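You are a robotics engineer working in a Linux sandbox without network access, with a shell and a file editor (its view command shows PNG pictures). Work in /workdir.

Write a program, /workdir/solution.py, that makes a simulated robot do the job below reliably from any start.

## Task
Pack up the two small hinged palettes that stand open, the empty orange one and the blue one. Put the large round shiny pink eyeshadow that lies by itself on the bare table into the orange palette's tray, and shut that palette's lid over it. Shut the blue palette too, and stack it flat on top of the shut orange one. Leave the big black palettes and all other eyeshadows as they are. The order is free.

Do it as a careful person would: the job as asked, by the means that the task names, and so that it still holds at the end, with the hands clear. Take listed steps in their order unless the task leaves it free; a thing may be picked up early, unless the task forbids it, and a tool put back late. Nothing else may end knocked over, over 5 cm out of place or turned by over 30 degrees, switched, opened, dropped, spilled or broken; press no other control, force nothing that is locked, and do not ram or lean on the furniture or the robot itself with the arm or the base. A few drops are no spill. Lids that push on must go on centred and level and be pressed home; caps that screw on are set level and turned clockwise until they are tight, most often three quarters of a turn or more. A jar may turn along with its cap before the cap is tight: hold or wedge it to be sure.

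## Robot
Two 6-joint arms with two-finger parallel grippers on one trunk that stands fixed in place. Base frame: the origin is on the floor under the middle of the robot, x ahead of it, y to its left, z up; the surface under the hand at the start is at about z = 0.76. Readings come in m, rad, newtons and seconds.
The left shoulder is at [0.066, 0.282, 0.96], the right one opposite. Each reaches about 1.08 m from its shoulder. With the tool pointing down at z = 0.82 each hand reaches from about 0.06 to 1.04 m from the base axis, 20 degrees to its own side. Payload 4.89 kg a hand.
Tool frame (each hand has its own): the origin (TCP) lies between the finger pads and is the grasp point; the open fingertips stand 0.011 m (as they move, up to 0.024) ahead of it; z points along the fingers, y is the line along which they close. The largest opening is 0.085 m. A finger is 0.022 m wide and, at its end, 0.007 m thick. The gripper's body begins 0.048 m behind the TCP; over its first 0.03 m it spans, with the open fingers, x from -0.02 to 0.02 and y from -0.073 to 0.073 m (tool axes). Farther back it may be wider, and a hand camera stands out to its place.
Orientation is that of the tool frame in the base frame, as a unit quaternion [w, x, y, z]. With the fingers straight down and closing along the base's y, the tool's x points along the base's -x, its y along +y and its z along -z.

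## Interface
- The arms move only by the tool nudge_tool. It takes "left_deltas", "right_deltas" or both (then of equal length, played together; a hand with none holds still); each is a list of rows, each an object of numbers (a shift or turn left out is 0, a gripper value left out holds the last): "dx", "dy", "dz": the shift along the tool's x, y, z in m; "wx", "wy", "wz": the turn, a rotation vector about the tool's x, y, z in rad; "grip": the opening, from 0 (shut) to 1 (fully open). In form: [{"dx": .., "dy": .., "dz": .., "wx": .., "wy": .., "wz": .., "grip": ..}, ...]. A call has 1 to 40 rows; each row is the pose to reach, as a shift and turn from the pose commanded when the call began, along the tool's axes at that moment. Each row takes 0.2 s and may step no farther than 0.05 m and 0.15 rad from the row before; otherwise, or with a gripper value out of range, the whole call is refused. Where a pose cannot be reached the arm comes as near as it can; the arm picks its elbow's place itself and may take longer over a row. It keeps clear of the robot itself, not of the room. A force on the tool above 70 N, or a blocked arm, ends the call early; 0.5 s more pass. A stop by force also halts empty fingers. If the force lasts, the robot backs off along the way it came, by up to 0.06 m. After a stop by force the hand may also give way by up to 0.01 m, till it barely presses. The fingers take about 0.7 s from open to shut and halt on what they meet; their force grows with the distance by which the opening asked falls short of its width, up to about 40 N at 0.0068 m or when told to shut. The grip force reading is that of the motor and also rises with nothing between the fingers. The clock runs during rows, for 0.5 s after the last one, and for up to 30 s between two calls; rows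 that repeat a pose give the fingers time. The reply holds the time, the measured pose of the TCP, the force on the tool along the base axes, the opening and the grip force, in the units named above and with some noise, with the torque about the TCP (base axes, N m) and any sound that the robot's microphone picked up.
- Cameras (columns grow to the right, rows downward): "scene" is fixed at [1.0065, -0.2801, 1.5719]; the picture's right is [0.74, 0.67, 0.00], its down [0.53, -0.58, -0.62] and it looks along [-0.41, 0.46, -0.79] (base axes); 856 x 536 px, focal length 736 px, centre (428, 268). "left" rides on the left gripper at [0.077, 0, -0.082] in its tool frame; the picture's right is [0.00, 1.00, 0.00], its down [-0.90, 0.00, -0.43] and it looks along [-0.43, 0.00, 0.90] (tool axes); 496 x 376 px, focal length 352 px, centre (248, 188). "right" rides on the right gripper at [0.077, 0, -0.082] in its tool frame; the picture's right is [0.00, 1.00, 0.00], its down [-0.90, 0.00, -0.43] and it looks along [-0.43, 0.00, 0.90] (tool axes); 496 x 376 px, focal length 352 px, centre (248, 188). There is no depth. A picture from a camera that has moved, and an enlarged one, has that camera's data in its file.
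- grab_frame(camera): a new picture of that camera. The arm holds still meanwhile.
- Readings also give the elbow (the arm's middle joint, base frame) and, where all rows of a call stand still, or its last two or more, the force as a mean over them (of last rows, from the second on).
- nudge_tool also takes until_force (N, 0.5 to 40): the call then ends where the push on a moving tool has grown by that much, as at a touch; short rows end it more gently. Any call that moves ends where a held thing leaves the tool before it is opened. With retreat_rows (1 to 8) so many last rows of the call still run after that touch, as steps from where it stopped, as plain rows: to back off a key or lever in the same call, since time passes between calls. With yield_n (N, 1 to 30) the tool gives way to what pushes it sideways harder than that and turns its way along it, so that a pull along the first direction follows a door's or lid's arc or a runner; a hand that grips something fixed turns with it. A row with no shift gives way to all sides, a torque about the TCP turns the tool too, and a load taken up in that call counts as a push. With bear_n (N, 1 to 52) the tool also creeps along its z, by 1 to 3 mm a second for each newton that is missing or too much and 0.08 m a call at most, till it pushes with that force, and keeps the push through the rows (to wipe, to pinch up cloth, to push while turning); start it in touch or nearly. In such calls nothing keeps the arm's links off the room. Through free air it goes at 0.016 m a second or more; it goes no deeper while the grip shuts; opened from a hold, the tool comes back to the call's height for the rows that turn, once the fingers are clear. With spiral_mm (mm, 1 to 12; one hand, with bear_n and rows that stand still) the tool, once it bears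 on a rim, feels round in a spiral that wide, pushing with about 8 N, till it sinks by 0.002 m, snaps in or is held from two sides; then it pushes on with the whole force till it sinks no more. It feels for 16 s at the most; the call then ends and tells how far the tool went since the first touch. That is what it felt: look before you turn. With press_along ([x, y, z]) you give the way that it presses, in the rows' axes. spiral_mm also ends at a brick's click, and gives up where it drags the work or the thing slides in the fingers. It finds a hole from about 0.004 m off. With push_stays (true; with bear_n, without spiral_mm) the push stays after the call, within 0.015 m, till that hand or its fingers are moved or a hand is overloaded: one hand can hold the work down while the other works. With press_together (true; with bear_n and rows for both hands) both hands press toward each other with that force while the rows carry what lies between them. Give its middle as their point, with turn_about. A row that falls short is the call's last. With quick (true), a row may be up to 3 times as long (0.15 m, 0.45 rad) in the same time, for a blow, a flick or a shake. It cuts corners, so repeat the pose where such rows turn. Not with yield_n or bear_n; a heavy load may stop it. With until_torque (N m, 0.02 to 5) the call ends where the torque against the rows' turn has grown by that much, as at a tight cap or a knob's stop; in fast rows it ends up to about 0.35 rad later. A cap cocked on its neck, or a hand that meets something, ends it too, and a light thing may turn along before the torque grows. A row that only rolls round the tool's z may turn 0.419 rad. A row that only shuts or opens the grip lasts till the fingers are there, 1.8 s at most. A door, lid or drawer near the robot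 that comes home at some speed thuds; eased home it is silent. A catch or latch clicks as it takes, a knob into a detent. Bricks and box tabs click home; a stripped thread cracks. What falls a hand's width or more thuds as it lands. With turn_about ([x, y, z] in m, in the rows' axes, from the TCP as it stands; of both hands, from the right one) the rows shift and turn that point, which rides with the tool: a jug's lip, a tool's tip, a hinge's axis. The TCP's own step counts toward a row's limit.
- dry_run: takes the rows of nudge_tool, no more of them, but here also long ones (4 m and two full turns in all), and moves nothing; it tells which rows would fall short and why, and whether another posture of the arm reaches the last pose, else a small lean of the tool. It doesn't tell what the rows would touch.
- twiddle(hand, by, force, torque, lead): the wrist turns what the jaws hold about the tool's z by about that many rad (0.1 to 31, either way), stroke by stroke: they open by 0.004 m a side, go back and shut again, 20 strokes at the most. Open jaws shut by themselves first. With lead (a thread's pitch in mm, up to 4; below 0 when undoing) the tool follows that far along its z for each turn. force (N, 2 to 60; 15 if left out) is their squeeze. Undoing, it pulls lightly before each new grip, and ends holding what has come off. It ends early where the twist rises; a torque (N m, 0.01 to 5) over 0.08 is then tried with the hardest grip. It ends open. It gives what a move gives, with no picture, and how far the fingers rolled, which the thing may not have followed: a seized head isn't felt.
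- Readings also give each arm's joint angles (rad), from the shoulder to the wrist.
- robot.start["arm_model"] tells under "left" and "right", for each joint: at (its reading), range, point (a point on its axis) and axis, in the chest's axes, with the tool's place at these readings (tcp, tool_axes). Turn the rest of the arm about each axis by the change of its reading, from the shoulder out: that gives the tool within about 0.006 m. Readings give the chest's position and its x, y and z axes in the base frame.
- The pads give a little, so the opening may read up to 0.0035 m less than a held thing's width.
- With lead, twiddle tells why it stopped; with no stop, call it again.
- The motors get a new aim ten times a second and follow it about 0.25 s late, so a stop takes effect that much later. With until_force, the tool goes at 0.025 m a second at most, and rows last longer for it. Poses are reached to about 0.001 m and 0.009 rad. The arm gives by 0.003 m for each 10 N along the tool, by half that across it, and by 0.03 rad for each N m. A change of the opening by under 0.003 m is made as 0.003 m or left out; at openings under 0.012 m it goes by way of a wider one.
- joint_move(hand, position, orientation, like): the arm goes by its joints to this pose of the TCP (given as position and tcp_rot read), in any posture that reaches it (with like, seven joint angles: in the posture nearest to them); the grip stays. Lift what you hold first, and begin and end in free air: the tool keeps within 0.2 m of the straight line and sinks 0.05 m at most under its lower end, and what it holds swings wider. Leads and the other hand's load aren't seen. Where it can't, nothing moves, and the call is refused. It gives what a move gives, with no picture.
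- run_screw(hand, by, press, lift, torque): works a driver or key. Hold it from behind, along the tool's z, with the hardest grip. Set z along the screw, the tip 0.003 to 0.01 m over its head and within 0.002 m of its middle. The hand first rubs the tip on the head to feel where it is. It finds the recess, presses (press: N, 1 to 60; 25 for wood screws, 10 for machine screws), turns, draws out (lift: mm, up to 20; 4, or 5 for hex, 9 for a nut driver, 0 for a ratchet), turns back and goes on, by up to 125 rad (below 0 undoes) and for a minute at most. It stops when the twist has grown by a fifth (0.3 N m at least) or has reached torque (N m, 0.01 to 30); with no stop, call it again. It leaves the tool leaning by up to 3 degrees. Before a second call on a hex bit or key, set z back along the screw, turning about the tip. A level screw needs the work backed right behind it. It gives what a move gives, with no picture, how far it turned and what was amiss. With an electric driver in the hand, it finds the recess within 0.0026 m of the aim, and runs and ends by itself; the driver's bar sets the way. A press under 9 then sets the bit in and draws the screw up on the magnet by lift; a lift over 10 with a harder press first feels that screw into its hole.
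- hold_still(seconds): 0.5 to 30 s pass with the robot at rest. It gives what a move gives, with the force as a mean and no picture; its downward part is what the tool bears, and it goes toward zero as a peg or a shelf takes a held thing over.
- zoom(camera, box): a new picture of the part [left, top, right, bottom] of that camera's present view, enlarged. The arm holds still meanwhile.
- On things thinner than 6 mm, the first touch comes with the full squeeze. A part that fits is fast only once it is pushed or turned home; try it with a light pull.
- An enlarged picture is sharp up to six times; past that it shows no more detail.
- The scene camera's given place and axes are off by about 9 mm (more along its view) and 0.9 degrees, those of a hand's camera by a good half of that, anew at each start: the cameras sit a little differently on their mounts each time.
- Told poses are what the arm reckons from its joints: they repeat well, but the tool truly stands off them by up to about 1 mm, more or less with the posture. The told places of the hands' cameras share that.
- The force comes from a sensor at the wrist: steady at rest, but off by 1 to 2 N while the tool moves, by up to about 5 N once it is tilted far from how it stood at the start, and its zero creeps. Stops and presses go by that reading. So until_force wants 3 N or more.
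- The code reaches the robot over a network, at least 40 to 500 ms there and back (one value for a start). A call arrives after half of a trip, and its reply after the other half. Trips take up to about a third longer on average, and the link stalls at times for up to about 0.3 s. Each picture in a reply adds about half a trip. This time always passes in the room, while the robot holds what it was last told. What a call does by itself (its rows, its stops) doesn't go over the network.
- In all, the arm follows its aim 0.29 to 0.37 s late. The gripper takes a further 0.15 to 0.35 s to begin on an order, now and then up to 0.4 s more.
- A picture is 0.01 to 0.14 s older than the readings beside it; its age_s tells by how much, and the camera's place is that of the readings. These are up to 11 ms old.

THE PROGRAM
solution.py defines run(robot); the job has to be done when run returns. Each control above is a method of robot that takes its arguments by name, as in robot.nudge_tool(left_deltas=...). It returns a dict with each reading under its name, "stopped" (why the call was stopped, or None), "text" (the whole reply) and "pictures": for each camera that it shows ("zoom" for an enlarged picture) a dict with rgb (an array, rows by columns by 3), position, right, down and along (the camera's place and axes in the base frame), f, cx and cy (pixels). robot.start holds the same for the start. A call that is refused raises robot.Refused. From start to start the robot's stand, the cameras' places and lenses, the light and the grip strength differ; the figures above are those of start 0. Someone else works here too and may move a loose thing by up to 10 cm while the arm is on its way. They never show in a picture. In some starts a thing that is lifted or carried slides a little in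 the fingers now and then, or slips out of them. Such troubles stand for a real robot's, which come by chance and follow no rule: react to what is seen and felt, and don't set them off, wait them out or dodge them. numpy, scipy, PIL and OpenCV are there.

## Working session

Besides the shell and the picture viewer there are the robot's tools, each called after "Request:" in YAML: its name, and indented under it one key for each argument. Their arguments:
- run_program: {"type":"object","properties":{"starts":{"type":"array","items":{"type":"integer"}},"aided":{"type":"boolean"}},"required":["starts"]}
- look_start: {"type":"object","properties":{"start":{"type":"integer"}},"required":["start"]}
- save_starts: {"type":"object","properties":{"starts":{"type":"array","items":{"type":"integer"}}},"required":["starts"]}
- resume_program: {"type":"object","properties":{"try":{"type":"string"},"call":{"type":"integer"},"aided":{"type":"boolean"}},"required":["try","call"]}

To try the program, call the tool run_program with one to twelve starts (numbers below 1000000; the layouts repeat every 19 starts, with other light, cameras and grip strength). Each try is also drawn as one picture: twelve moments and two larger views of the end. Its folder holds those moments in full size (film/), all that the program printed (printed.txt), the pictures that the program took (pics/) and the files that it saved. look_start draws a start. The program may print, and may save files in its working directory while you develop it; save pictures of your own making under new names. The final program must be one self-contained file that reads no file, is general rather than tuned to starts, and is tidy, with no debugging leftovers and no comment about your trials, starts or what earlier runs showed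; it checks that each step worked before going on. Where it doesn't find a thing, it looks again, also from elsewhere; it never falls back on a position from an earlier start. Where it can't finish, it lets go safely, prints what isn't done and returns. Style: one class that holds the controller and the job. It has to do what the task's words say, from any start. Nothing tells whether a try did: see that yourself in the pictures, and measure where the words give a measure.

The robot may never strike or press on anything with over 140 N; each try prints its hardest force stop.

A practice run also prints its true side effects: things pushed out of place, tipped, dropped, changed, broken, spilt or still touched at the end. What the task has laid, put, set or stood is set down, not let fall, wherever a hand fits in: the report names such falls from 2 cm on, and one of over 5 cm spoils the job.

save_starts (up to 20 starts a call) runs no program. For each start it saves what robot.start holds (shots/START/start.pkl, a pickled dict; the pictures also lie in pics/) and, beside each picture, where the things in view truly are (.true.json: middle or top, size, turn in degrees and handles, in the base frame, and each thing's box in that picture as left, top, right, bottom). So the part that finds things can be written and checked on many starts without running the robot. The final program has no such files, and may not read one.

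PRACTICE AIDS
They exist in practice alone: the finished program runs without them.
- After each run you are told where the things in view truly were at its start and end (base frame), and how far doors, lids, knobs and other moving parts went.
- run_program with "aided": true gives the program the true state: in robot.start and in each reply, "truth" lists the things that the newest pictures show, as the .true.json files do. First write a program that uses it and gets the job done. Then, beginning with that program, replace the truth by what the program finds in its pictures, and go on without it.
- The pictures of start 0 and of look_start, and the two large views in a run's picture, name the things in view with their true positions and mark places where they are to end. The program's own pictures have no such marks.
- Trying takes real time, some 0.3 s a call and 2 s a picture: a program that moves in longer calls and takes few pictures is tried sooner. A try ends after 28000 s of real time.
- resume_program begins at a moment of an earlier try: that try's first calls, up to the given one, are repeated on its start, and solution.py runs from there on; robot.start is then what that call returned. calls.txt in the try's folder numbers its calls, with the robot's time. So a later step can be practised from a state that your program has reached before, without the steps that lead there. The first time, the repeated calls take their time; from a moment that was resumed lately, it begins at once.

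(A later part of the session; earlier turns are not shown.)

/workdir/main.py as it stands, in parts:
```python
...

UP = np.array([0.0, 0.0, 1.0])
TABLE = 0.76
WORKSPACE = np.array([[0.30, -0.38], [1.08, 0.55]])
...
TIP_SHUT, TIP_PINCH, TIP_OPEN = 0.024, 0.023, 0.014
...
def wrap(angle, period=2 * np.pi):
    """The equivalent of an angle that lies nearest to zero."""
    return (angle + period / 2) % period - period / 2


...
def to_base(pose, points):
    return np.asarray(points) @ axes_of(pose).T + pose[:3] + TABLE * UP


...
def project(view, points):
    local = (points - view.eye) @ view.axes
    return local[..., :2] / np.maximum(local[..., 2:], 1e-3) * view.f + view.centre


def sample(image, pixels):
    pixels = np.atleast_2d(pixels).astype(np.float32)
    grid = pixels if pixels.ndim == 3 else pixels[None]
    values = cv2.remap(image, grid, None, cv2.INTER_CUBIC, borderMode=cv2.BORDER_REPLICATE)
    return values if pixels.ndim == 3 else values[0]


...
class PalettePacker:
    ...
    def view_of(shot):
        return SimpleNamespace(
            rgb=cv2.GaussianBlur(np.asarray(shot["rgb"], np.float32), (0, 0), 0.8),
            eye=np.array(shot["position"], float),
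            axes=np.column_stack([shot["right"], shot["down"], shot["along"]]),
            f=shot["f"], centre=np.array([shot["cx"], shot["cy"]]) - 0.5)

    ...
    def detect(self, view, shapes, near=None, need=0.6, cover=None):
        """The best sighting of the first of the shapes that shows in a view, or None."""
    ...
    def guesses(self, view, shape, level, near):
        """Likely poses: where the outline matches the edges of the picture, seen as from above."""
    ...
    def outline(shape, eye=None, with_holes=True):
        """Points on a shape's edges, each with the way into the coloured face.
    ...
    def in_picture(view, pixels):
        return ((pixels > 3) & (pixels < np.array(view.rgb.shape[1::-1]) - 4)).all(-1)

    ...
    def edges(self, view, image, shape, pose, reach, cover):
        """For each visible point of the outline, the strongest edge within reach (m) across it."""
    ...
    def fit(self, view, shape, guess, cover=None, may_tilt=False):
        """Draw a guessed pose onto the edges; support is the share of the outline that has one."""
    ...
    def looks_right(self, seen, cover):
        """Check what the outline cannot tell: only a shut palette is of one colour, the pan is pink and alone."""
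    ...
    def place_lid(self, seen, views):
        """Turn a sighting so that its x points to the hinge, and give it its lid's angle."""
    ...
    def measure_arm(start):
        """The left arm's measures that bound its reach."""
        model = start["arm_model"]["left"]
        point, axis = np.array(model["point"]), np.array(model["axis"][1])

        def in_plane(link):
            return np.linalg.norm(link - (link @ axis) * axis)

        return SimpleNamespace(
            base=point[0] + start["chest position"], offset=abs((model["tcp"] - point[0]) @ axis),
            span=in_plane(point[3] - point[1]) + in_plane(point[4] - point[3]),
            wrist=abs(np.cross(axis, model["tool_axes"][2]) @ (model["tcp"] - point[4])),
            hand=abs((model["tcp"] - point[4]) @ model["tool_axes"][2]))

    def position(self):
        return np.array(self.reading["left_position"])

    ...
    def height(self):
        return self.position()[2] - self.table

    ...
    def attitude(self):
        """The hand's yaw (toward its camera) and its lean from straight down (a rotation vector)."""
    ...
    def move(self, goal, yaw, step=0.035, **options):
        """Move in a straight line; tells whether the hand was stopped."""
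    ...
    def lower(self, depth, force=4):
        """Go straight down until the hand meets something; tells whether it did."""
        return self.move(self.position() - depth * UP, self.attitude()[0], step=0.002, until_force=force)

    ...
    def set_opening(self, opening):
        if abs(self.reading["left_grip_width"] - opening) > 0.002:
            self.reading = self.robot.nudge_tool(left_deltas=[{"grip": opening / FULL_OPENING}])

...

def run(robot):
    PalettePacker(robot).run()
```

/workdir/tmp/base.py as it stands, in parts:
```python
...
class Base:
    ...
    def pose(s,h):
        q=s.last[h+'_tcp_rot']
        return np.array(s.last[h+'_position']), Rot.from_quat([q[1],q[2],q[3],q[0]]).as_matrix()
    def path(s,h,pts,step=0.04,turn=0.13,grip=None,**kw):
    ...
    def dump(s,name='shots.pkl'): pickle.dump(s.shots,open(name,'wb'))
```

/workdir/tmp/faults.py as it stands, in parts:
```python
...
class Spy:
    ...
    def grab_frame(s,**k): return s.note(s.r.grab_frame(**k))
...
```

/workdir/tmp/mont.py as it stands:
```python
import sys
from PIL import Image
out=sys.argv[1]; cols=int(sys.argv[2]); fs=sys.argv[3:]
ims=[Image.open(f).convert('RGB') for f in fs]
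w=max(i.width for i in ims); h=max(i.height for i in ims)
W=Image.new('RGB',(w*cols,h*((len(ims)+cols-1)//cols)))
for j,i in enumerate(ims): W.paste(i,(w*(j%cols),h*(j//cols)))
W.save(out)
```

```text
truly, at the end (base frame, m): nine-pan palette top [0.698, -0.035, 0.764], turned -46.0 degrees; nine-pan palette lid middle [0.698, -0.035, 0.773], turned to -0.0 degrees (shut 0.0, open 180.0); ocean palette lid middle [0.701, -0.034, 0.787], turned to -0.0 degrees (shut 0.0, open 150.0); ocean palette middle [0.701, -0.034, 0.779], turned -136.0 degrees; nine-pan palette middle [0.698, -0.035, 0.765], turned -136.0 degrees; nine-pan palette spine middle [0.738, 0.004, 0.768], turned to 90.0 degrees (shut 0.0, open 90.0); round olive shimmer eyeshadow middle [0.85, -0.147, 0.766], turned -135.0 degrees; round olive satin eyeshadow middle [0.87, -0.13, 0.766], turned -135.0 degrees; square fern green matte eyeshadow middle [0.886, -0.108, 0.766], turned -135.0 degrees; round khaki glitter eyeshadow middle [0.868, -0.166, 0.766], turned -135.0 degrees; round jade satin eyeshadow middle [0.912, -0.096, 0.766], turned -135.0 degrees; square moss matte eyeshadow middle [0.892, -0.151, 0.766], turned -126.0 degrees; round mustard satin eyeshadow middle [0.923, -0.072, 0.766], turned -135.0 degrees; round leaf green satin eyeshadow middle [0.906, -0.127, 0.766], turned -135.0 degrees; release button of the pan lifter middle [0.682, -0.329, 0.88], slid to -0.0 (shut 0.0, open 0.01); round olive metallic eyeshadow middle [0.887, -0.184, 0.766], turned -135.0 degrees
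truly, parts that move: nine-pan palette lid turns from 0 (shut) to 180 (open) degrees: 88 at the start, -0 to 93.6 on the way, -0 at the end; ocean palette lid turns from 0 (shut) to 150 (open) degrees: 100.1 at the start, -0 to 100.1 on the way, -0 at the end; release button of the pan lifter slides from 0 (shut) to 10 (open) mm: -0 at the start, -0 to -0 on the way, -0 at the end; nine-pan palette spine turns from 0 (shut) to 90 (open) degrees: 46 at the start, 43.2 to 90 on the way, 90 at the end
Done: both palettes are shut and stacked, with the eyeshadow inside.

start 860443: the program ran to its end; ended at 151 s after 81 calls; force stops 0; side effects: none; picture: runs/022_start860443/film.png
truly, at the start (base frame, m): round salmon metallic eyeshadow middle [0.573, -0.134, 0.762], turned -135.0 degrees; nine-pan palette top [0.665, 0.0, 0.764], turned -45.0 degrees; nine-pan palette lid middle [0.709, 0.045, 0.827], turned to 88.0 degrees (shut 0.0, open 180.0); ocean palette lid middle [0.862, 0.198, 0.809], turned to 100.1 degrees (shut 0.0, open 150.0); ocean palette middle [0.827, 0.163, 0.765], turned -135.0 degrees; nine-pan palette middle [0.665, 0.0, 0.765], turned -135.0 degrees; release button of the pan lifter middle [0.647, -0.293, 0.88], slid to -0.0 (shut 0.0, open 0.01); magnetic pan lifter middle [0.647, -0.293, 0.822], turned -135.0 degrees; button of the alcohol mister middle [0.771, -0.467, 0.883], slid to -0.0 (shut 0.0, open 0.006); lifter stand middle [0.647, -0.293, 0.782], turned -135.0 degrees; swatch tile middle [0.605, -0.364, 0.763], turned -135.0 degrees; alcohol mister middle [0.771, -0.467, 0.817], turned -135.0 degrees; shader brush middle [0.547, -0.408, 0.784], turned -45.0 degrees; blending brush middle [0.529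, -0.426, 0.784], turned -45.0 degrees; brush rest middle [0.537, -0.417, 0.773], turned -135.0 degrees; round khaki glitter eyeshadow middle [0.832, -0.13, 0.766], turned -135.0 degrees
truly, at the end (base frame, m): nine-pan palette top [0.665, 0.0, 0.764], turned -45.0 degrees; nine-pan palette lid middle [0.665, 0.0, 0.773], turned to -0.0 degrees (shut 0.0, open 180.0); ocean palette lid middle [0.666, 0.002, 0.787], turned to -0.0 degrees (shut 0.0, open 150.0); ocean palette middle [0.666, 0.002, 0.779], turned -135.0 degrees; nine-pan palette middle [0.665, 0.0, 0.765], turned -135.0 degrees; nine-pan palette spine middle [0.704, 0.039, 0.768], turned to 90.0 degrees (shut 0.0, open 90.0); round olive shimmer eyeshadow middle [0.814, -0.111, 0.766], turned -135.0 degrees; round olive satin eyeshadow middle [0.835, -0.094, 0.766], turned -135.0 degrees; square fern green matte eyeshadow middle [0.851, -0.073, 0.766], turned -135.0 degrees; round khaki glitter eyeshadow middle [0.832, -0.13, 0.766], turned -135.0 degrees; round jade satin eyeshadow middle [0.877, -0.061, 0.766], turned -135.0 degrees; square moss matte eyeshadow middle [0.857, -0.115, 0.766], turned -126.0 degrees; round mustard satin eyeshadow middle [0.887, -0.036, 0.766], turned -135.0 degrees; round leaf green satin eyeshadow middle [0.87, -0.091, 0.766], turned -135.0 degrees; release button of the pan lifter middle [0.647, -0.293, 0.88], slid to -0.0 (shut 0.0, open 0.01); round olive metallic eyeshadow middle [0.851, -0.149, 0.766], turned -135.0 degrees
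truly, parts that move: nine-pan palette lid turns from 0 (shut) to 180 (open) degrees: 88 at the start, -0 to 88.3 on the way, -0 at the end; ocean palette lid turns from 0 (shut) to 150 (open) degrees: 100.1 at the start, -0 to 100.1 on the way, -0 at the end; release button of the pan lifter slides from 0 (shut) to 10 (open) mm: -0 at the start, -0 to -0 on the way, -0 at the end; button of the alcohol mister slides from 0 (shut) to 6 (open) mm: -0 at the start, -0 to -0 on the way, -0 at the end; nine-pan palette spine turns from 0 (shut) to 90 (open) degrees: 46 at the start, 45.8 to 90 on the way, 90 at the end
Done: both palettes are shut and stacked, with the eyeshadow inside.

start 999331: the program ran to its end; ended at 154 s after 85 calls; force stops 0; side effects: none; picture: runs/022_start999331/film.png
truly, at the start (base frame, m): round salmon metallic eyeshadow middle [0.573, -0.134, 0.762], turned -135.0 degrees; nine-pan palette top [0.665, 0.0, 0.764], turned -45.0 degrees; nine-pan palette lid middle [0.709, 0.045, 0.827], turned to 88.0 degrees (shut 0.0, open 180.0); ocean palette lid middle [0.862, 0.197, 0.809], turned to 100.1 degrees (shut 0.0, open 150.0); ocean palette middle [0.827, 0.163, 0.765], turned -135.0 degrees; nine-pan palette middle [0.665, 0.0, 0.765], turned -135.0 degrees; release button of the pan lifter middle [0.647, -0.293, 0.88], slid to -0.0 (shut 0.0, open 0.01); magnetic pan lifter middle [0.647, -0.293, 0.822], turned -135.0 degrees; lifter stand middle [0.647, -0.293, 0.782], turned -135.0 degrees; face cloth middle [0.389, -0.286, 0.763], its own corners [[0.392, -0.137, 0.763], [0.244, -0.277, 0.763], [0.384, -0.427, 0.763], [0.532, -0.287, 0.764]], 100% lying open; nine-pan palette spine middle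 [0.706, 0.042, 0.766], turned to 46.0 degrees (shut 0.0, open 90.0); shader brush middle [0.547, -0.408, 0.784], turned -45.0 degrees; swatch tile middle [0.605, -0.364, 0.763], turned -135.0 degrees; blending brush middle [0.529, -0.426, 0.784], turned -45.0 degrees; brush rest middle [0.537, -0.417, 0.773], turned -135.0 degrees; button of the alcohol mister middle [0.771, -0.467, 0.883], slid to -0.0 (shut 0.0, open 0.006)
truly, at the end (base frame, m): nine-pan palette top [0.665, 0.0, 0.764], turned -45.0 degrees; nine-pan palette lid middle [0.665, 0.0, 0.773], turned to -0.0 degrees (shut 0.0, open 180.0); ocean palette lid middle [0.666, 0.001, 0.787], turned to -0.0 degrees (shut 0.0, open 150.0); ocean palette middle [0.666, 0.001, 0.779], turned -135.0 degrees; nine-pan palette middle [0.665, 0.0, 0.765], turned -135.0 degrees; nine-pan palette spine middle [0.704, 0.039, 0.768], turned to 90.0 degrees (shut 0.0, open 90.0); round olive shimmer eyeshadow middle [0.814, -0.111, 0.766], turned -135.0 degrees; round olive satin eyeshadow middle [0.835, -0.094, 0.766], turned -135.0 degrees; square fern green matte eyeshadow middle [0.851, -0.073, 0.766], turned -135.0 degrees; round khaki glitter eyeshadow middle [0.832, -0.13, 0.766], turned -135.0 degrees; round jade satin eyeshadow middle [0.877, -0.061, 0.766], turned -135.0 degrees; round mustard satin eyeshadow middle [0.887, -0.036, 0.766], turned -135.0 degrees; square moss matte eyeshadow middle [0.856, -0.115, 0.766], turned -126.0 degrees; round leaf green satin eyeshadow middle [0.87, -0.092, 0.766], turned -135.0 degrees; release button of the pan lifter middle [0.647, -0.293, 0.88], slid to -0.0 (shut 0.0, open 0.01); round olive metallic eyeshadow middle [0.851, -0.149, 0.766], turned -135.0 degrees
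truly, parts that move: nine-pan palette lid turns from 0 (shut) to 180 (open) degrees: 88 at the start, -0 to 88.6 on the way, -0 at the end; ocean palette lid turns from 0 (shut) to 150 (open) degrees: 100.1 at the start, -0 to 100.1 on the way, -0 at the end; release button of the pan lifter slides from 0 (shut) to 10 (open) mm: -0 at the start, -0 to -0 on the way, -0 at the end; nine-pan palette spine turns from 0 (shut) to 90 (open) degrees: 46 at the start, 45.7 to 90 on the way, 90 at the end; button of the alcohol mister slides from 0 (shut) to 6 (open) mm: -0 at the start, -0 to -0 on the way, -0 at the end
Done: both palettes are shut and stacked, with the eyeshadow inside.
```

```bash
cd /workdir; for s in 4217 480021 555123 777019 999331; do echo $s; ls runs/022_start$s/pics | grep png | sed 's/.png//; s/_left//' | tr '\n' ' '; echo; done; awk '{printf "%s:%s%s ", $1,$2,($4=="grab_frame"?"P":"")}' runs/022_start777019/calls.txt; echo; awk '{printf "%s:%s%s ", $1,$2,($4=="grab_frame"?"P":"")}' runs/022_start555123/calls.txt; echo;  awk '{printf "%s:%s%s ", $1,$2,($4=="grab_frame"?"P":"")}' runs/022_start38561/calls.txt
```

```text
4217
000 000_right 000_scene 002_scene 004 007 009 012 014 017 018_scene 020 026 028 031 045 046 061 062_scene 064 067 070 073 087 090 092 097 110 111 
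480021
000 000_right 000_scene 002_scene 005 007 010 012 015 017 020 021_scene 023 025 031 034 036 038 052 053 068 069_scene 071 074 088 091 093 098 111 112 
555123
000 000_right 000_scene 002_scene 005 007 010 012 015 017 020 022 025 026_scene 028 034 036 050 053 067 068_scene 070 084 087 089 094 105 107 110 114 126 127 
777019
000 000_right 000_scene 002_scene 005 007 010 013 016 019 020_scene 022 029 031 033 038 041 043 046 052 055 070 071 081 084 094 096 110 111_scene 113 126 129 131 136 148 149 
999331
000 000_right 000_scene 002_scene 004 007 009 012 014 017 018_scene 020 026 029 043 044 059 060_scene 062 077 080 082 087 089 091 104 105 
1:3.1 2:3.5P 3:8.6 4:9.0P 5:13.2 6:13.7P 7:18.6 8:19.0P 9:23.9 10:24.3P 11:27.5 12:27.9P 13:30.6 14:31.1P 15:32.0P 16:34.9 17:35.4P 18:38.1 19:39.5 20:42.0 21:43.4 22:43.8P 23:45.5 24:45.8P 25:47.9 26:48.3P 27:51.0 28:52.9 29:55.2 30:55.7P 31:58.5 32:59.0P 33:62.7 34:63.2P 35:65.7 36:66.1P 37:69.0 38:72.1 39:74.5 40:75.9 41:76.5P 42:78.5 43:79.0P 44:81.7 45:83.9 46:85.9 47:89.5 48:92.6 49:94.2 50:96.2 51:98.6 52:100.7 53:102.2 54:102.7P 55:103.7P 56:107.1 57:108.6 58:111.1 59:115.6 60:118.1 61:120.2 62:121.7 63:122.2P 64:124.8 65:125.2P 66:128.3 67:130.1 68:132.6 69:136.5 70:139.0 71:141.1 72:142.7 73:143.1P 74:145.2 75:145.6P 76:148.5 77:150.5 78:152.0 79:154.6 80:156.5 81:161.8 82:165.5 83:167.9 84:170.0 85:171.4 86:171.9P 87:173.2P 88:178.6 89:179.0P 90:182.3 91:184.1 92:185.8 93:188.2 94:190.1 95:195.5 96:199.0 97:201.4 98:203.4 99:205.0 100:205.4P 101:211.4 102:211.9P 103:217.4 104:217.9P 105:222.5 106:224.9 107:226.4 108:226.8P 109:232.9 110:235.4 111:237.7 112:242.1 113:244.7 114:246.3 115:248.5 116:250.8 117:252.2 118:252.7P 119:254.4P 120:256.7 
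1:3.3 2:3.4P 3:8.9 4:9.0P 5:12.1 6:12.2P 7:15.9 8:15.9P 9:20.0 10:20.1P 11:23.6 12:23.6P 13:28.0 14:28.1P 15:32.4 16:32.5P 17:35.3 18:35.4P 19:37.6 20:37.7P 21:38.3P 22:40.7 23:40.8P 24:43.0 25:44.1 26:46.2 27:47.2 28:47.3P 29:48.9 30:49.0P 31:51.3 32:52.8 33:54.5 34:57.5 35:60.1 36:61.4 37:63.1 38:65.0 39:66.5 40:67.6 41:67.7P 42:69.3 43:69.3P 44:71.5 45:73.0 46:74.1 47:76.4 48:77.9 49:82.6 50:86.3 51:88.4 52:90.3 53:91.4 54:91.5P 55:92.4P 56:96.8 57:96.8P 58:99.2 59:100.7 60:102.0 61:104.3 62:105.8 63:110.9 64:114.0 65:116.1 66:118.0 67:119.0 68:119.1P 69:124.9 70:125.0P 71:129.9 72:130.0P 73:134.1 74:136.2 75:137.3 76:137.3P 77:143.0 78:145.1 79:147.0 80:148.8 81:149.9 82:151.6 83:153.5 84:154.6 85:154.7P 86:157.4 87:157.5P 88:162.4 89:162.5P 90:166.5 91:168.6 92:169.7 93:169.8P 94:175.3 95:176.7 96:178.5 97:181.8 98:183.8 99:184.9 100:186.6 101:188.5 102:189.6 103:189.7P 104:191.2P 105:192.9 
1:2.9 2:3.0P 3:7.7 4:7.8P 5:11.6 6:11.7P 7:16.0 8:16.1P 9:20.4 10:20.5P 11:23.3 12:23.4P 13:25.8 14:25.9P 15:26.5P 16:29.0 17:29.1P 18:31.3 19:32.4 20:34.5 21:35.6 22:35.7P 23:37.3 24:37.4P 25:39.7 26:41.8 27:43.5 28:46.6 29:49.2 30:50.5 31:52.2 32:54.1 33:55.6 34:56.7 35:56.8P 36:57.5P 37:60.0 38:61.5 39:62.6 40:64.9 41:66.6 42:71.1 43:75.2 44:77.3 45:79.2 46:80.4 47:80.5P 48:81.2P 49:85.6 50:85.7P 51:88.5 52:90.0 53:91.5 54:93.8 55:95.3 56:100.6 57:103.6 58:105.7 59:107.4 60:108.5 61:108.6P 62:114.2 63:114.3P 64:119.2 65:119.2P 66:123.3 67:125.4 68:126.5 69:126.6P 70:132.2 71:133.7 72:135.6 73:139.7 74:141.8 75:143.1 76:144.8 77:146.8 78:147.9 79:148.0P 80:149.4P 81:151.1 
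```

View /workdir/runs/022_start777019/film.png

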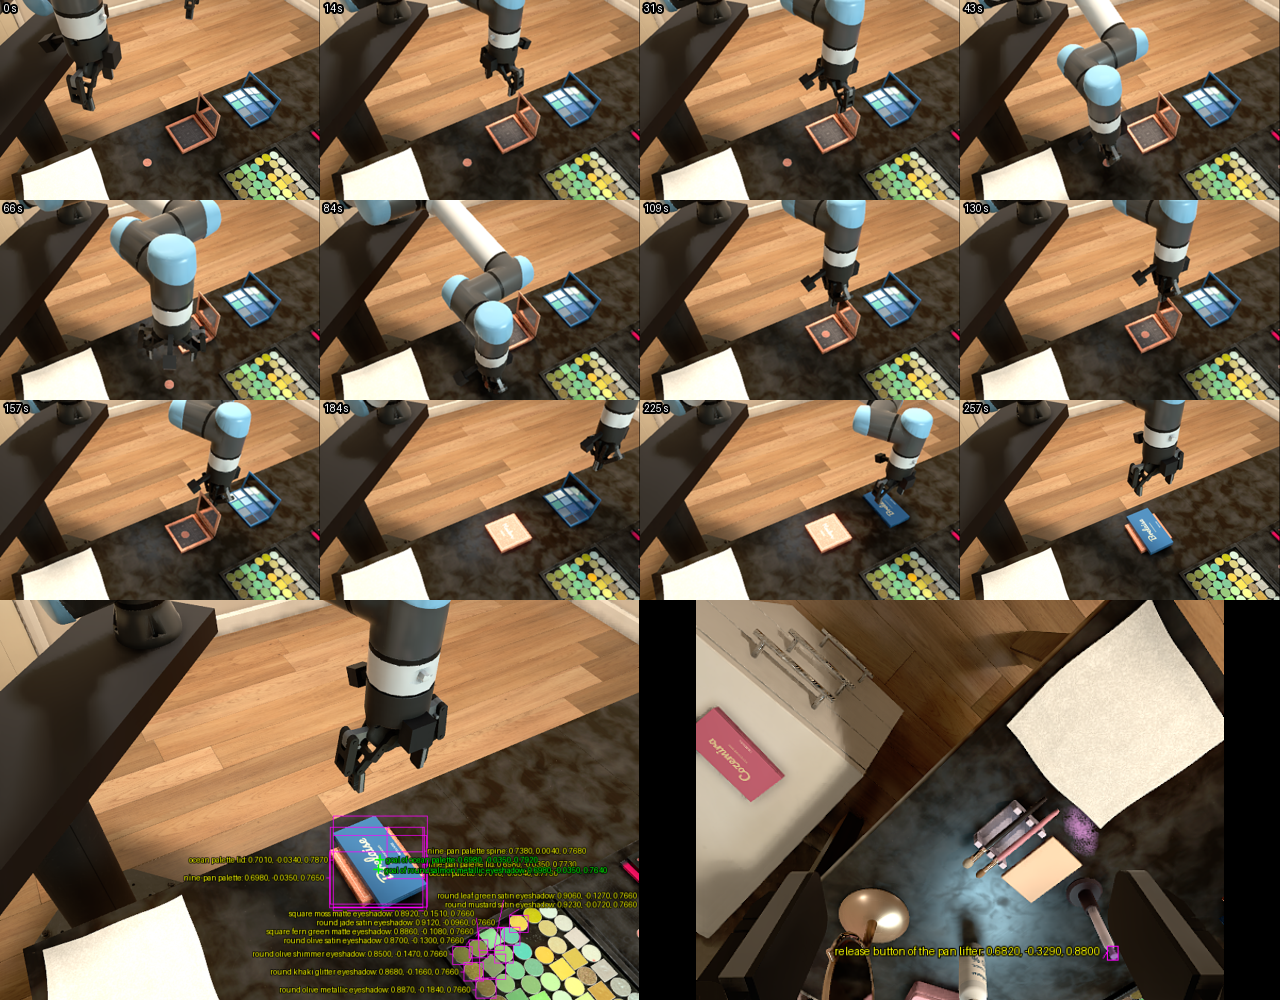

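```bash
cd /workdir; cat > tmp/lidchk.py <<'E'
import sys, glob, json, os
import numpy as np, cv2
from PIL import Image
sys.path.insert(0,'/workdir')
import main as M
from types import SimpleNamespace
P=M.PalettePacker.__new__(M.PalettePacker); P.known={}
def load(f):
    d=json.load(open(f[:-4]+'.json')); return P.view_of(dict(d,rgb=np.array(Image.open(f).convert('RGB'))))
if __name__=='__main__':
    r=sys.argv[1]
    for n in sys.argv[2:]:
        v=load(f'{r}/pics/{n}_left.png')
        ray=v.axes[:,2]; p=v.eye+ray*(0.77-v.eye[2])/ray[2]
        s=P.detect(v,[M.ORANGE_OPEN],np.array([p[0],p[1],0,0,0,0.]))
        if not s: print(n,None); continue
        P.place_lid(s,[v])
        print(n,'eye',v.eye.round(3),'pose',s.pose[:2].round(3),round(np.degrees(M.wrap(s.pose[3]))),'angle',round(np.degrees(s.lid_angle)),'score',round(s.lid_score,2))
E
python3 tmp/lidchk.py runs/022_start777019 005 007 010 013 016 019 038 041 070 071 081 084 094 096; python3 tmp/lidchk.py runs/022_start555123 005 007 010 012 015 017 020 022 025 050 053;  A=runs/022_start777019/pics; B=runs/022_start555123/pics; python3 tmp/mont.py tmp/m.png 4 $A/019_left.png $A/070_left.png $A/071_left.png $A/081_left.png $A/084_left.png $A/094_left.png $A/096_left.png $B/020_left.png $B/022_left.png $B/025_left.png $B/050_left.png $B/053_left.png; python3 -c "
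from PIL import Image
i=Image.open('tmp/m.png'); i.resize((i.width*3//4,i.height*3//4)).save('tmp/m.png')"
```

```text
005 eye [0.637 0.028 1.021] pose [ 0.7   -0.032] 45 angle 87 score 0.97
007 eye [0.693 0.07  1.022] pose [ 0.702 -0.035] 45 angle 90 score 0.29
010 None
013 eye [ 0.617 -0.091  1.022] pose [ 0.696 -0.036] 45 angle 86 score 0.62
016 eye [ 0.641 -0.094  1.011] pose [ 0.698 -0.035] 45 angle 87 score 0.82
019 eye [ 0.642 -0.093  1.021] pose [ 0.697 -0.035] 45 angle 87 score 0.98
038 eye [ 0.64  -0.093  1.021] pose [ 0.697 -0.035] 45 angle 87 score 0.98
041 None
070 eye [ 0.642 -0.094  1.021] pose [ 0.697 -0.035] 45 angle 87 score 0.99
071 eye [ 0.642 -0.094  1.021] pose [0.784 0.053] -136 angle 88 score 0.93
081 eye [ 0.641 -0.093  1.021] pose [0.785 0.058] -136 angle 88 score 0.72
084 None
094 eye [ 0.662 -0.067  1.021] pose [ 0.695 -0.034] 44 angle 92 score 0.98
096 eye [ 0.638 -0.092  1.021] pose [ 0.694 -0.034] 44 angle 92 score 0.98
005 None
007 None
010 eye [0.544 0.049 1.203] pose [ 0.738 -0.   ] 45 angle 88 score 0.95
012 eye [0.68  0.058 1.021] pose [ 0.738 -0.002] 45 angle 88 score 0.87
015 eye [0.725 0.098 1.022] pose [ 0.735 -0.004] 135 angle 45 score 0.29
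017 eye [0.619 0.046 1.162] pose [ 0.738 -0.001] 45 angle 90 score 0.93
020 eye [ 0.657 -0.067  1.022] pose [0.738 0.003] 45 angle 90 score 0.59
022 eye [ 0.684 -0.068  1.011] pose [0.739 0.002] 45 angle 88 score 0.81
025 eye [ 0.676 -0.058  1.022] pose [0.738 0.002] 45 angle 90 score 0.98
050 eye [ 0.677 -0.058  1.021] pose [0.734 0.004] 45 angle 93 score 0.97
053 eye [ 0.673 -0.057  1.021] pose [0.733 0.003] 45 angle 93 score 0.97
```

View /workdir/tmp/m.png

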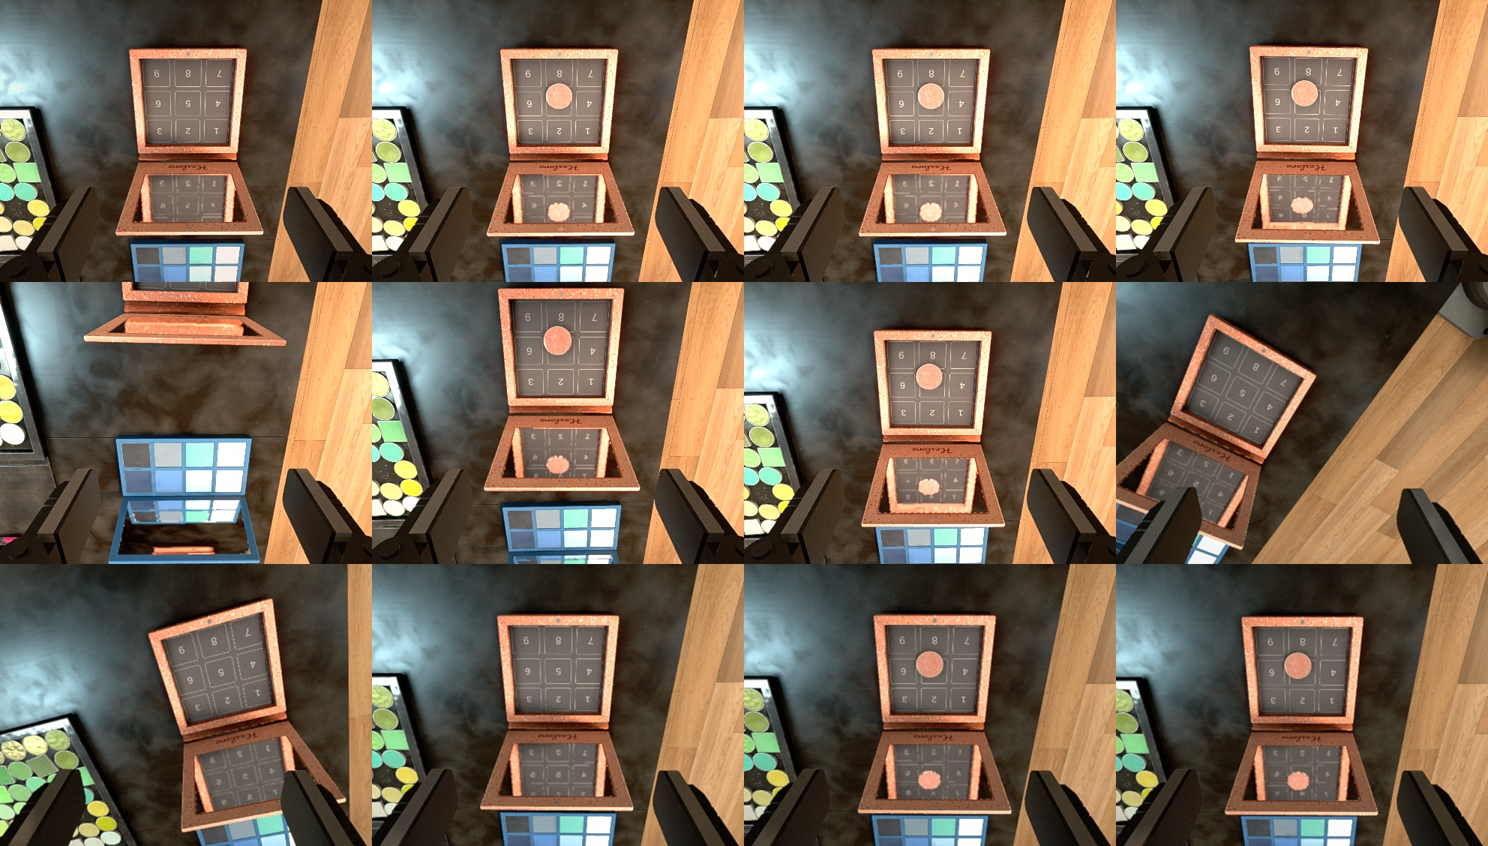

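```bash
cd /workdir; nproc; cat > tmp/holl.py <<'E'
"""collect face/border/ground colours of orange and blue fits over all runs"""
import sys, glob, json, os, pickle
os.environ['OMP_NUM_THREADS']='1'; os.environ['OPENBLAS_NUM_THREADS']='1'
import numpy as np, cv2
from PIL import Image
from multiprocessing import Pool
sys.path.insert(0,'/workdir')
import main as M
P=M.PalettePacker.__new__(M.PalettePacker); P.known={}
def load(f):
    d=json.load(open(f[:-4]+'.json')); return P.view_of(dict(d,rgb=np.array(Image.open(f).convert('RGB'))))
def colours(s):
    shape,view=s.shape,s.view
    def c(points):
        px=M.project(view,M.to_base(s.fitted,points)); return M.sample(view.rgb,px)[P.in_picture(view,px)]
    points,inward=P.outline(shape,with_holes=False)
    return (c(np.vstack([points*[k,k,1] for k in (0.2,0.4,0.6,0.8,0.7)])), c(points+0.002*inward),
            c(np.vstack([points-k*inward for k in (0.004,0.009,0.015)])))
def job(f):
    cv2.setNumThreads(1)
    v=load(f); out=[]
    if not 0.95<v.eye[2]: return out
    for shapes,near in (((M.ORANGE_OPEN,M.ORANGE_SHUT),(0.7,-0.015)),((M.BLUE_OPEN,M.BLUE_SHUT),(0.863,0.145))):
        near=np.array([*near,0,np.pi/4,0,0])
        for shape in shapes:
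            gs=[g for g in P.guesses(v,shape,0.0,near) if np.linalg.norm((g-near)[:2])<0.06]
            fits=[s for s in (P.fit(v,shape,g) for g in gs) if s and s.support>0.45 and abs(s.fitted[2])<0.1*(v.eye[2]-0.76) and abs(M.wrap(s.fitted[3]-np.pi/4,shape.symmetry))<0.15]
            if fits:
                s=max(fits,key=lambda s:s.support*s.edges.visible)
                out.append(dict(f=f,name=shape.name,open=bool(shape.holes),support=s.support,visible=s.edges.visible,ok=bool(P.looks_right(s,None)),cols=colours(s),pose=s.fitted))
    return out
if __name__=='__main__':
    fs=sorted(f for r in glob.glob('runs/01[046]_*')+glob.glob('runs/022_*') for f in glob.glob(r+'/pics/*.png') if not f.endswith('right.png'))
    print(len(fs))
    with Pool(int(sys.argv[1])) as p: res=sum(p.map(job,fs,chunksize=4),[])
    pickle.dump(res,open('tmp/holl.pkl','wb')); print(len(res))
E
time python3 tmp/holl.py $(nproc)
```

```text
2
966
Still running in the background as job /tmp/bash_jobs.1000/5196757eafc2 (pid 4230).
```

```bash
cd /workdir; python3 - <<'E'
src=open('main.py').read()
src=src[:src.index('def run(robot):\n    PalettePacker')]
src+='''
def run(robot):
    P = PalettePacker.__new__(PalettePacker)
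    P.robot, P.reading, P.table = robot, robot.start, TABLE
    P.arm = PalettePacker.measure_arm(START)
    def show(tag):
        r = P.reading
        t = robot.grab_frame(camera="left")
        b = [(x["name"][-9:], x.get("centre"), x.get("now"), x.get("tilt")) for x in t.get("truth", []) if x["name"] in ("nine-pan palette", "nine-pan palette lid") or "salmon" in x["name"]]
        print(tag, r["left_position"], r["left_contact_force"], r["left_grip_width"], r["stopped"], b)
    show("carried")
    P.lower(P.height() - TIP_OPEN); show("lowered")
    P.set_opening(0.036); show("opened")
    P.move(P.position() + 0.025 * UP, P.attitude()[0], step=0.008); show("up")
'''
import pickle, json, numpy as np, glob
s=pickle.load(open(sorted(glob.glob('shots/*/start.pkl'))[0],'rb'))
src=src.replace('UP = np.array','false = False\nSTART = '+json.dumps({'arm_model':s['arm_model'],'chest position':list(map(float,s['chest position']))},default=lambda o:np.asarray(o).tolist())+'\nUP = np.array',1)
open('solution.py','w').write(src)
E
```

```text
(no output)
```

Request:
resume_program:
  try: "022_start555123"
  call: 34
  aided: true

```text
start 555123: the program ran to its end; ended at 64 s after 7 calls; force stops 0; side effects: none; picture: runs/023_start555123/film.png
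truly, at the start (base frame, m): round salmon metallic eyeshadow middle [0.643, -0.134, 0.762], turned -135.0 degrees; nine-pan palette top [0.735, 0.0, 0.764], turned -45.0 degrees; nine-pan palette lid middle [0.78, 0.045, 0.827], turned to 88.0 degrees (shut 0.0, open 180.0); ocean palette lid middle [0.933, 0.198, 0.809], turned to 100.1 degrees (shut 0.0, open 150.0); ocean palette middle [0.898, 0.163, 0.765], turned -135.0 degrees; nine-pan palette middle [0.735, 0.0, 0.765], turned -135.0 degrees; release button of the pan lifter middle [0.718, -0.293, 0.88], slid to -0.0 (shut 0.0, open 0.01); magnetic pan lifter middle [0.718, -0.293, 0.822], turned -135.0 degrees; lifter stand middle [0.718, -0.293, 0.782], turned -135.0 degrees; swatch tile middle [0.675, -0.364, 0.763], turned -135.0 degrees; face cloth middle [0.46, -0.286, 0.763], its own corners [[0.463, -0.137, 0.763], [0.315, -0.277, 0.763], [0.455, -0.427, 0.763], [0.603, -0.287, 0.764]], 100% lying open; shader brush middle [0.618, -0.408, 0.784], turned -45.0 degrees; brush rest middle [0.608, -0.417, 0.773], turned -135.0 degrees; blending brush middle [0.6, -0.426, 0.784], turned -45.0 degrees; round olive shimmer eyeshadow middle [0.885, -0.111, 0.766], turned -135.0 degrees; nine-pan palette spine middle [0.777, 0.042, 0.766], turned to 46.0 degrees (shut 0.0, open 90.0)
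truly, at the end (base frame, m): round salmon metallic eyeshadow middle [0.728, -0.007, 0.766], turned -135.0 degrees; nine-pan palette top [0.731, 0.001, 0.764], turned -45.0 degrees; nine-pan palette lid middle [0.777, 0.047, 0.827], turned to 89.5 degrees (shut 0.0, open 180.0); ocean palette lid middle [0.933, 0.198, 0.809], turned to 100.1 degrees (shut 0.0, open 150.0); ocean palette middle [0.898, 0.163, 0.765], turned -135.0 degrees; nine-pan palette middle [0.731, 0.001, 0.765], turned -135.0 degrees; nine-pan palette spine middle [0.773, 0.043, 0.766], turned to 45.2 degrees (shut 0.0, open 90.0); round olive shimmer eyeshadow middle [0.885, -0.111, 0.766], turned -135.0 degrees; round olive satin eyeshadow middle [0.906, -0.094, 0.766], turned -135.0 degrees; square fern green matte eyeshadow middle [0.922, -0.073, 0.766], turned -135.0 degrees; round khaki glitter eyeshadow middle [0.903, -0.13, 0.766], turned -135.0 degrees; round jade satin eyeshadow middle [0.947, -0.061, 0.766], turned -135.0 degrees; square moss matte eyeshadow middle [0.927, -0.115, 0.766], turned -126.0 degrees; round leaf green satin eyeshadow middle [0.941, -0.091, 0.766], turned -135.0 degrees; round mustard satin eyeshadow middle [0.958, -0.036, 0.766], turned -135.0 degrees; round olive metallic eyeshadow middle [0.922, -0.149, 0.766], turned -135.0 degrees
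truly, parts that move: nine-pan palette lid turns from 0 (shut) to 180 (open) degrees: 88 at the start, 88 to 89.5 on the way, 89.5 at the end; ocean palette lid turns from 0 (shut) to 150 (open) degrees: 100.1 at the start, 100.1 to 100.1 on the way, 100.1 at the end; release button of the pan lifter slides from 0 (shut) to 10 (open) mm: -0 at the start, -0 to -0 on the way, -0 at the end; nine-pan palette spine turns from 0 (shut) to 90 (open) degrees: 46 at the start, 45.2 to 46 on the way, 45.2 at the end
carried [0.7282, -0.007, 0.8019] [-0.7, 0.4, 0.3] 0.0256 None [('eyeshadow', [0.728, -0.007, 0.78], None, 0), ('n palette', None, None, None), ('lette lid', [0.78, 0.045, 0.827], 88.0, None), ('n palette', [0.735, 0.0, 0.765], None, 0)]
lowered [0.7278, -0.0071, 0.7879] [-0.3, 0.6, 1.3] 0.0256 stopped in row 10 (left hand): the force on the tool changed by as much as was asked; the commanded pose now lies on the row's line, as far along as the tool got [('eyeshadow', [0.728, -0.007, 0.766], None, 1), ('n palette', None, None, None), ('lette lid', [0.777, 0.047, 0.827], 89.5, None), ('n palette', [0.731, 0.001, 0.765], None, 0)]
opened [0.7278, -0.0071, 0.7879] [-0.1, 1.0, 0.6] 0.036 None [('eyeshadow', [0.728, -0.007, 0.766], None, 0), ('n palette', None, None, None), ('lette lid', [0.777, 0.047, 0.827], 89.5, None), ('n palette', [0.731, 0.001, 0.765], None, 0)]
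up [0.7284, -0.0074, 0.8128] [-0.1, 0.0, 0.4] 0.036 None [('eyeshadow', [0.728, -0.007, 0.766], None, 0), ('n palette', None, None, None), ('lette lid', [0.777, 0.047, 0.827], 89.5, None), ('n palette', [0.731, 0.001, 0.765], None, 0)]
```

```bash
cd /workdir; cp main.py solution.py; cat > tmp/holl2.py <<'E'
import pickle, sys, numpy as np
sys.path.insert(0,'/workdir'); import main as M
R=pickle.load(open('tmp/holl.pkl','rb'))
def old(r):
    face,border,ground=r['cols']; t=M.WARM if 'orange' in r['name'] else M.COOL
    return np.mean(face@t<np.median(border,0)@t/2)
def dist(r,k):
    face,border,ground=r['cols']; c=np.median(border,0)
    return np.mean(np.linalg.norm(face-c,axis=1)>k*np.linalg.norm(c))
def med(r):
    face,border,ground=r['cols']; c=np.median(border,0)
    return np.median(np.linalg.norm(face-c,axis=1))/np.linalg.norm(c)
for name in ('orange','blue'):
  for cam in ('left','scene'):
    for op in (True,False):
        S=[r for r in R if name in r['name'] and cam in r['f'] and r['open']==op and r['support']>(0.6 if cam=='left' else 0.45) and min(map(len,r['cols']))>0]
        print(name,cam,'open-fit' if op else 'shut-fit',len(S))
        for lab,fn in (('old',old),('med',med)):
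            h=np.histogram([fn(r) for r in S],np.arange(0,1.051,0.05))[0]
            print('   ',lab,' '.join('%3d'%x for x in h))
E
python3 tmp/holl2.py
```

```text
orange left open-fit 450
    old  77   2   0   0   2   1   1   1   1   4   0   2   1   2   2   2  17  52 101 110  72
    med   0  27  41   1   0   4   4   7  85 209  72   0   0   0   0   0   0   0   0   0   0
orange left shut-fit 472
    old  97   3   1   2   3   2   0   1   3   2   2   1   1   2   2  10  25  68 109 124  14
    med   0  34  56   2   0   6   8  24  89 189  63   0   0   0   1   0   0   0   0   0   0
orange scene open-fit 132
    old  33   5   0   1   0   0   0   0   0   0   0   0   0   2  12   0   0   1  42  25  11
    med   0   3   8  20   1   6   1   3   8  26  21  20  13   2   0   0   0   0   0   0   0
orange scene shut-fit 132
    old  33   5   0   1   0   0   0   0   0   0   0   0   1  11   5   2   2  15  32  22   3
    med   0  14  20   3   2   0   0  10  15  19  24  13  12   0   0   0   0   0   0   0   0
blue left open-fit 242
    old   0   0   0   1   2   0   0   1   0  19  26  34  43  68  40   3   3   1   1   0   0
    med   0   0   0   0   0  10 121  46  31   6   1   2   1   2   3   3   2   0   0   2   1
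blue left shut-fit 270
    old   0   1  13  85  18   3   2  11  12  21  29  18  35   9   4   1   6   2   0   0   0
    med  46  36  25   3   6  18  47  16  18  24   5   4   2   2   0   1   0   0   2   0   1
blue scene open-fit 128
    old   0   0   0   0   0   0   1   3   5  21  50  19  17  12   0   0   0   0   0   0   0
    med   0   0   0   0   0   0  45  57  11   5   5   1   4   0   0   0   0   0   0   0   0
blue scene shut-fit 122
    old   0   1   2   2   0   2   3   6  10  32  29  16   4  15   0   0   0   0   0   0   0
    med   0   0   0   0   0   2   7  63  26   1   6   0  14   2   0   0   0   0   1   0   0
```

```bash
cd /workdir; cat > tmp/holl3.py <<'E'
import pickle, sys, os, numpy as np, collections
sys.path.insert(0,'/workdir'); import main as M
R=[r for r in pickle.load(open('tmp/holl.pkl','rb')) if min(map(len,r['cols']))>0 and r['support']>(0.6 if 'left' in r['f'] else 0.45)]
def old(r):
    face,border,ground=r['cols']; t=M.WARM if 'orange' in r['name'] else M.COOL
    return np.mean(face@t<np.median(border,0)@t/2)
def med(r):
    face,border,ground=r['cols']; c=np.median(border,0)
    return np.median(np.linalg.norm(face-c,axis=1))/np.linalg.norm(c)
num=lambda r:int(os.path.basename(r['f'])[:3]); run=lambda r:r['f'].split('/')[1]
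# the lid is shut from the first clearly plain hand picture on
first={}
for r in R:
    if 'left' in r['f'] and not r['open'] and med(r)<0.14 and r['support']>0.85 and r['visible']>0.95:
        k=(run(r),r['name']); first[k]=min(first.get(k,999),num(r))
for r in R: r['true_open']=num(r)<first.get((run(r),r['name']),999)
pickle.dump(R,open('tmp/holl_l.pkl','wb'))
for name in ('orange','blue'):
  for cam in ('left','scene'):
    for truth in (True,False):
      for op in (True,False):
        S=[r for r in R if name in r['name'] and cam in r['f'] and r['open']==op and r['true_open']==truth]
        if not S: continue
        q=lambda fn:np.percentile([fn(r) for r in S],[0,2,50,98,100]).round(2)
        print(name,cam,'truly','open' if truth else 'shut','| fit as','open' if op else 'shut',len(S),'old',q(old),'med',q(med),'sup',q(lambda r:r['support'])[[0,2,4]])
for r in R:
    m=med(r)
    if 'left' in r['f'] and ((r['true_open'] and m<0.28) or (not r['true_open'] and m>0.17)):
        print(r['f'][5:].replace('/pics',''),r['name'][:4],'T' if r['true_open'] else 'F','fitopen' if r['open'] else 'fitshut','med %.2f old %.2f sup %.2f vis %.2f'%(m,old(r),r['support'],r['visible']))
E
python3 tmp/holl3.py | cut -c1-190 | head -60
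```

```text
orange left truly open | fit as open 381 old [0.   0.06 0.95 1.   1.  ] med [0.08 0.36 0.47 0.53 0.55] sup [0.64 0.98 1.  ]
orange left truly open | fit as shut 379 old [0.   0.07 0.94 1.   1.  ] med [0.08 0.28 0.47 0.53 0.54] sup [0.71 0.98 1.  ]
orange left truly shut | fit as open 69 old [0.   0.   0.   0.01 0.02] med [0.06 0.06 0.11 0.26 0.27] sup [0.61 0.75 0.89]
orange left truly shut | fit as shut 93 old [0.   0.   0.   0.86 0.89] med [0.05 0.06 0.11 0.49 0.73] sup [0.6 1.  1. ]
orange scene truly open | fit as open 101 old [0.   0.02 0.95 1.   1.  ] med [0.07 0.11 0.52 0.65 0.66] sup [0.6  0.97 1.  ]
orange scene truly open | fit as shut 101 old [0.   0.02 0.95 1.   1.  ] med [0.06 0.09 0.49 0.63 0.65] sup [0.65 0.98 1.  ]
orange scene truly shut | fit as open 31 old [0.   0.   0.   0.13 0.18] med [0.07 0.11 0.17 0.31 0.33] sup [0.58 0.84 0.99]
orange scene truly shut | fit as shut 31 old [0.   0.   0.   0.13 0.18] med [0.05 0.06 0.12 0.17 0.18] sup [0.63 1.   1.  ]
blue left truly open | fit as open 242 old [0.19 0.47 0.64 0.8  0.94] med [0.25 0.29 0.34 2.   5.72] sup [0.62 0.94 1.  ]
blue left truly open | fit as shut 166 old [0.07 0.15 0.53 0.82 0.86] med [0.14 0.15 0.37 2.2  3.55] sup [0.6  0.86 1.  ]
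blue left truly shut | fit as shut 104 old [0.14 0.14 0.16 0.27 0.31] med [0.02 0.02 0.06 0.13 0.13] sup [0.71 1.   1.  ]
blue scene truly open | fit as open 128 old [0.33 0.39 0.53 0.67 0.67] med [0.32 0.32 0.36 0.6  0.62] sup [0.6  0.87 0.95]
blue scene truly open | fit as shut 122 old [0.09 0.16 0.5  0.68 0.69] med [0.29 0.31 0.39 0.66 0.92] sup [0.58 0.89 0.99]
010_start21/062_left.png blue T fitopen med 0.25 old 0.80 sup 0.70 vis 0.45
010_start22/000_left.png oran T fitopen med 0.28 old 0.95 sup 0.96 vis 0.59
010_start22/000_left.png oran T fitshut med 0.27 old 0.86 sup 1.00 vis 0.57
010_start22/137_left.png oran F fitshut med 0.49 old 0.89 sup 0.60 vis 1.00
010_start23/101_left.png blue T fitshut med 0.25 old 0.15 sup 1.00 vis 1.00
010_start23/126_left.png oran F fitshut med 0.54 old 0.86 sup 0.60 vis 1.00
014_start101/084_left.png blue T fitshut med 0.21 old 0.16 sup 1.00 vis 1.00
014_start101/141_left.png oran F fitopen med 0.18 old 0.00 sup 0.76 vis 0.65
014_start102/010_left.png blue T fitshut med 0.28 old 0.57 sup 0.93 vis 1.00
014_start105/045_left.png blue T fitshut med 0.28 old 0.61 sup 0.93 vis 0.56
014_start106/079_left.png blue T fitshut med 0.15 old 0.16 sup 1.00 vis 1.00
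014_start107/077_left.png blue T fitshut med 0.21 old 0.16 sup 1.00 vis 1.00
014_start108/095_left.png oran F fitshut med 0.73 old 0.02 sup 0.62 vis 0.53
014_start108/097_left.png oran F fitopen med 0.27 old 0.00 sup 0.80 vis 0.75
014_start108/097_left.png oran F fitshut med 0.18 old 0.00 sup 1.00 vis 0.75
016_start110/057_left.png blue T fitshut med 0.28 old 0.55 sup 1.00 vis 0.63
016_start113/005_left.png oran T fitshut med 0.26 old 0.25 sup 0.72 vis 1.00
016_start113/102_left.png oran F fitopen med 0.27 old 0.00 sup 0.79 vis 0.50
016_start114/000_left.png blue T fitshut med 0.23 old 0.24 sup 0.95 vis 0.73
016_start114/096_left.png blue T fitshut med 0.14 old 0.14 sup 1.00 vis 1.00
016_start117/095_left.png blue T fitshut med 0.15 old 0.16 sup 1.00 vis 1.00
016_start117/117_left.png oran F fitshut med 0.44 old 0.87 sup 0.62 vis 1.00
016_start118/077_left.png blue T fitshut med 0.15 old 0.15 sup 1.00 vis 1.00
016_start120/062_left.png oran T fitopen med 0.08 old 0.01 sup 0.81 vis 1.00
016_start120/062_left.png oran T fitshut med 0.08 old 0.02 sup 0.72 vis 1.00
022_start314159/004_left.png oran T fitshut med 0.26 old 0.17 sup 0.73 vis 1.00
022_start38561/043_left.png blue T fitshut med 0.20 old 0.21 sup 0.64 vis 0.51
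022_start480021/005_left.png oran T fitshut med 0.26 old 0.24 sup 0.73 vis 1.00
022_start555123/107_left.png oran F fitopen med 0.25 old 0.00 sup 0.89 vis 0.51
022_start777019/005_left.png oran T fitshut med 0.26 old 0.10 sup 0.73 vis 1.00
022_start860443/017_left.png blue T fitopen med 0.27 old 0.67 sup 0.69 vis 0.56
022_start860443/017_left.png blue T fitshut med 0.27 old 0.67 sup 0.70 vis 0.52
022_start860443/058_left.png oran T fitopen med 0.10 old 0.00 sup 0.79 vis 1.00
022_start860443/058_left.png oran T fitshut med 0.10 old 0.00 sup 0.71 vis 1.00
022_start860443/076_left.png blue T fitshut med 0.15 old 0.15 sup 1.00 vis 1.00
022_start860443/081_left.png oran T fitopen med 0.10 old 0.00 sup 0.79 vis 1.00
022_start860443/081_left.png oran T fitshut med 0.11 old 0.00 sup 0.72 vis 1.00
022_start90210/078_left.png blue T fitshut med 0.22 old 0.15 sup 1.00 vis 1.00
022_start999331/077_left.png blue T fitshut med 0.19 old 0.17 sup 1.00 vis 1.00
```

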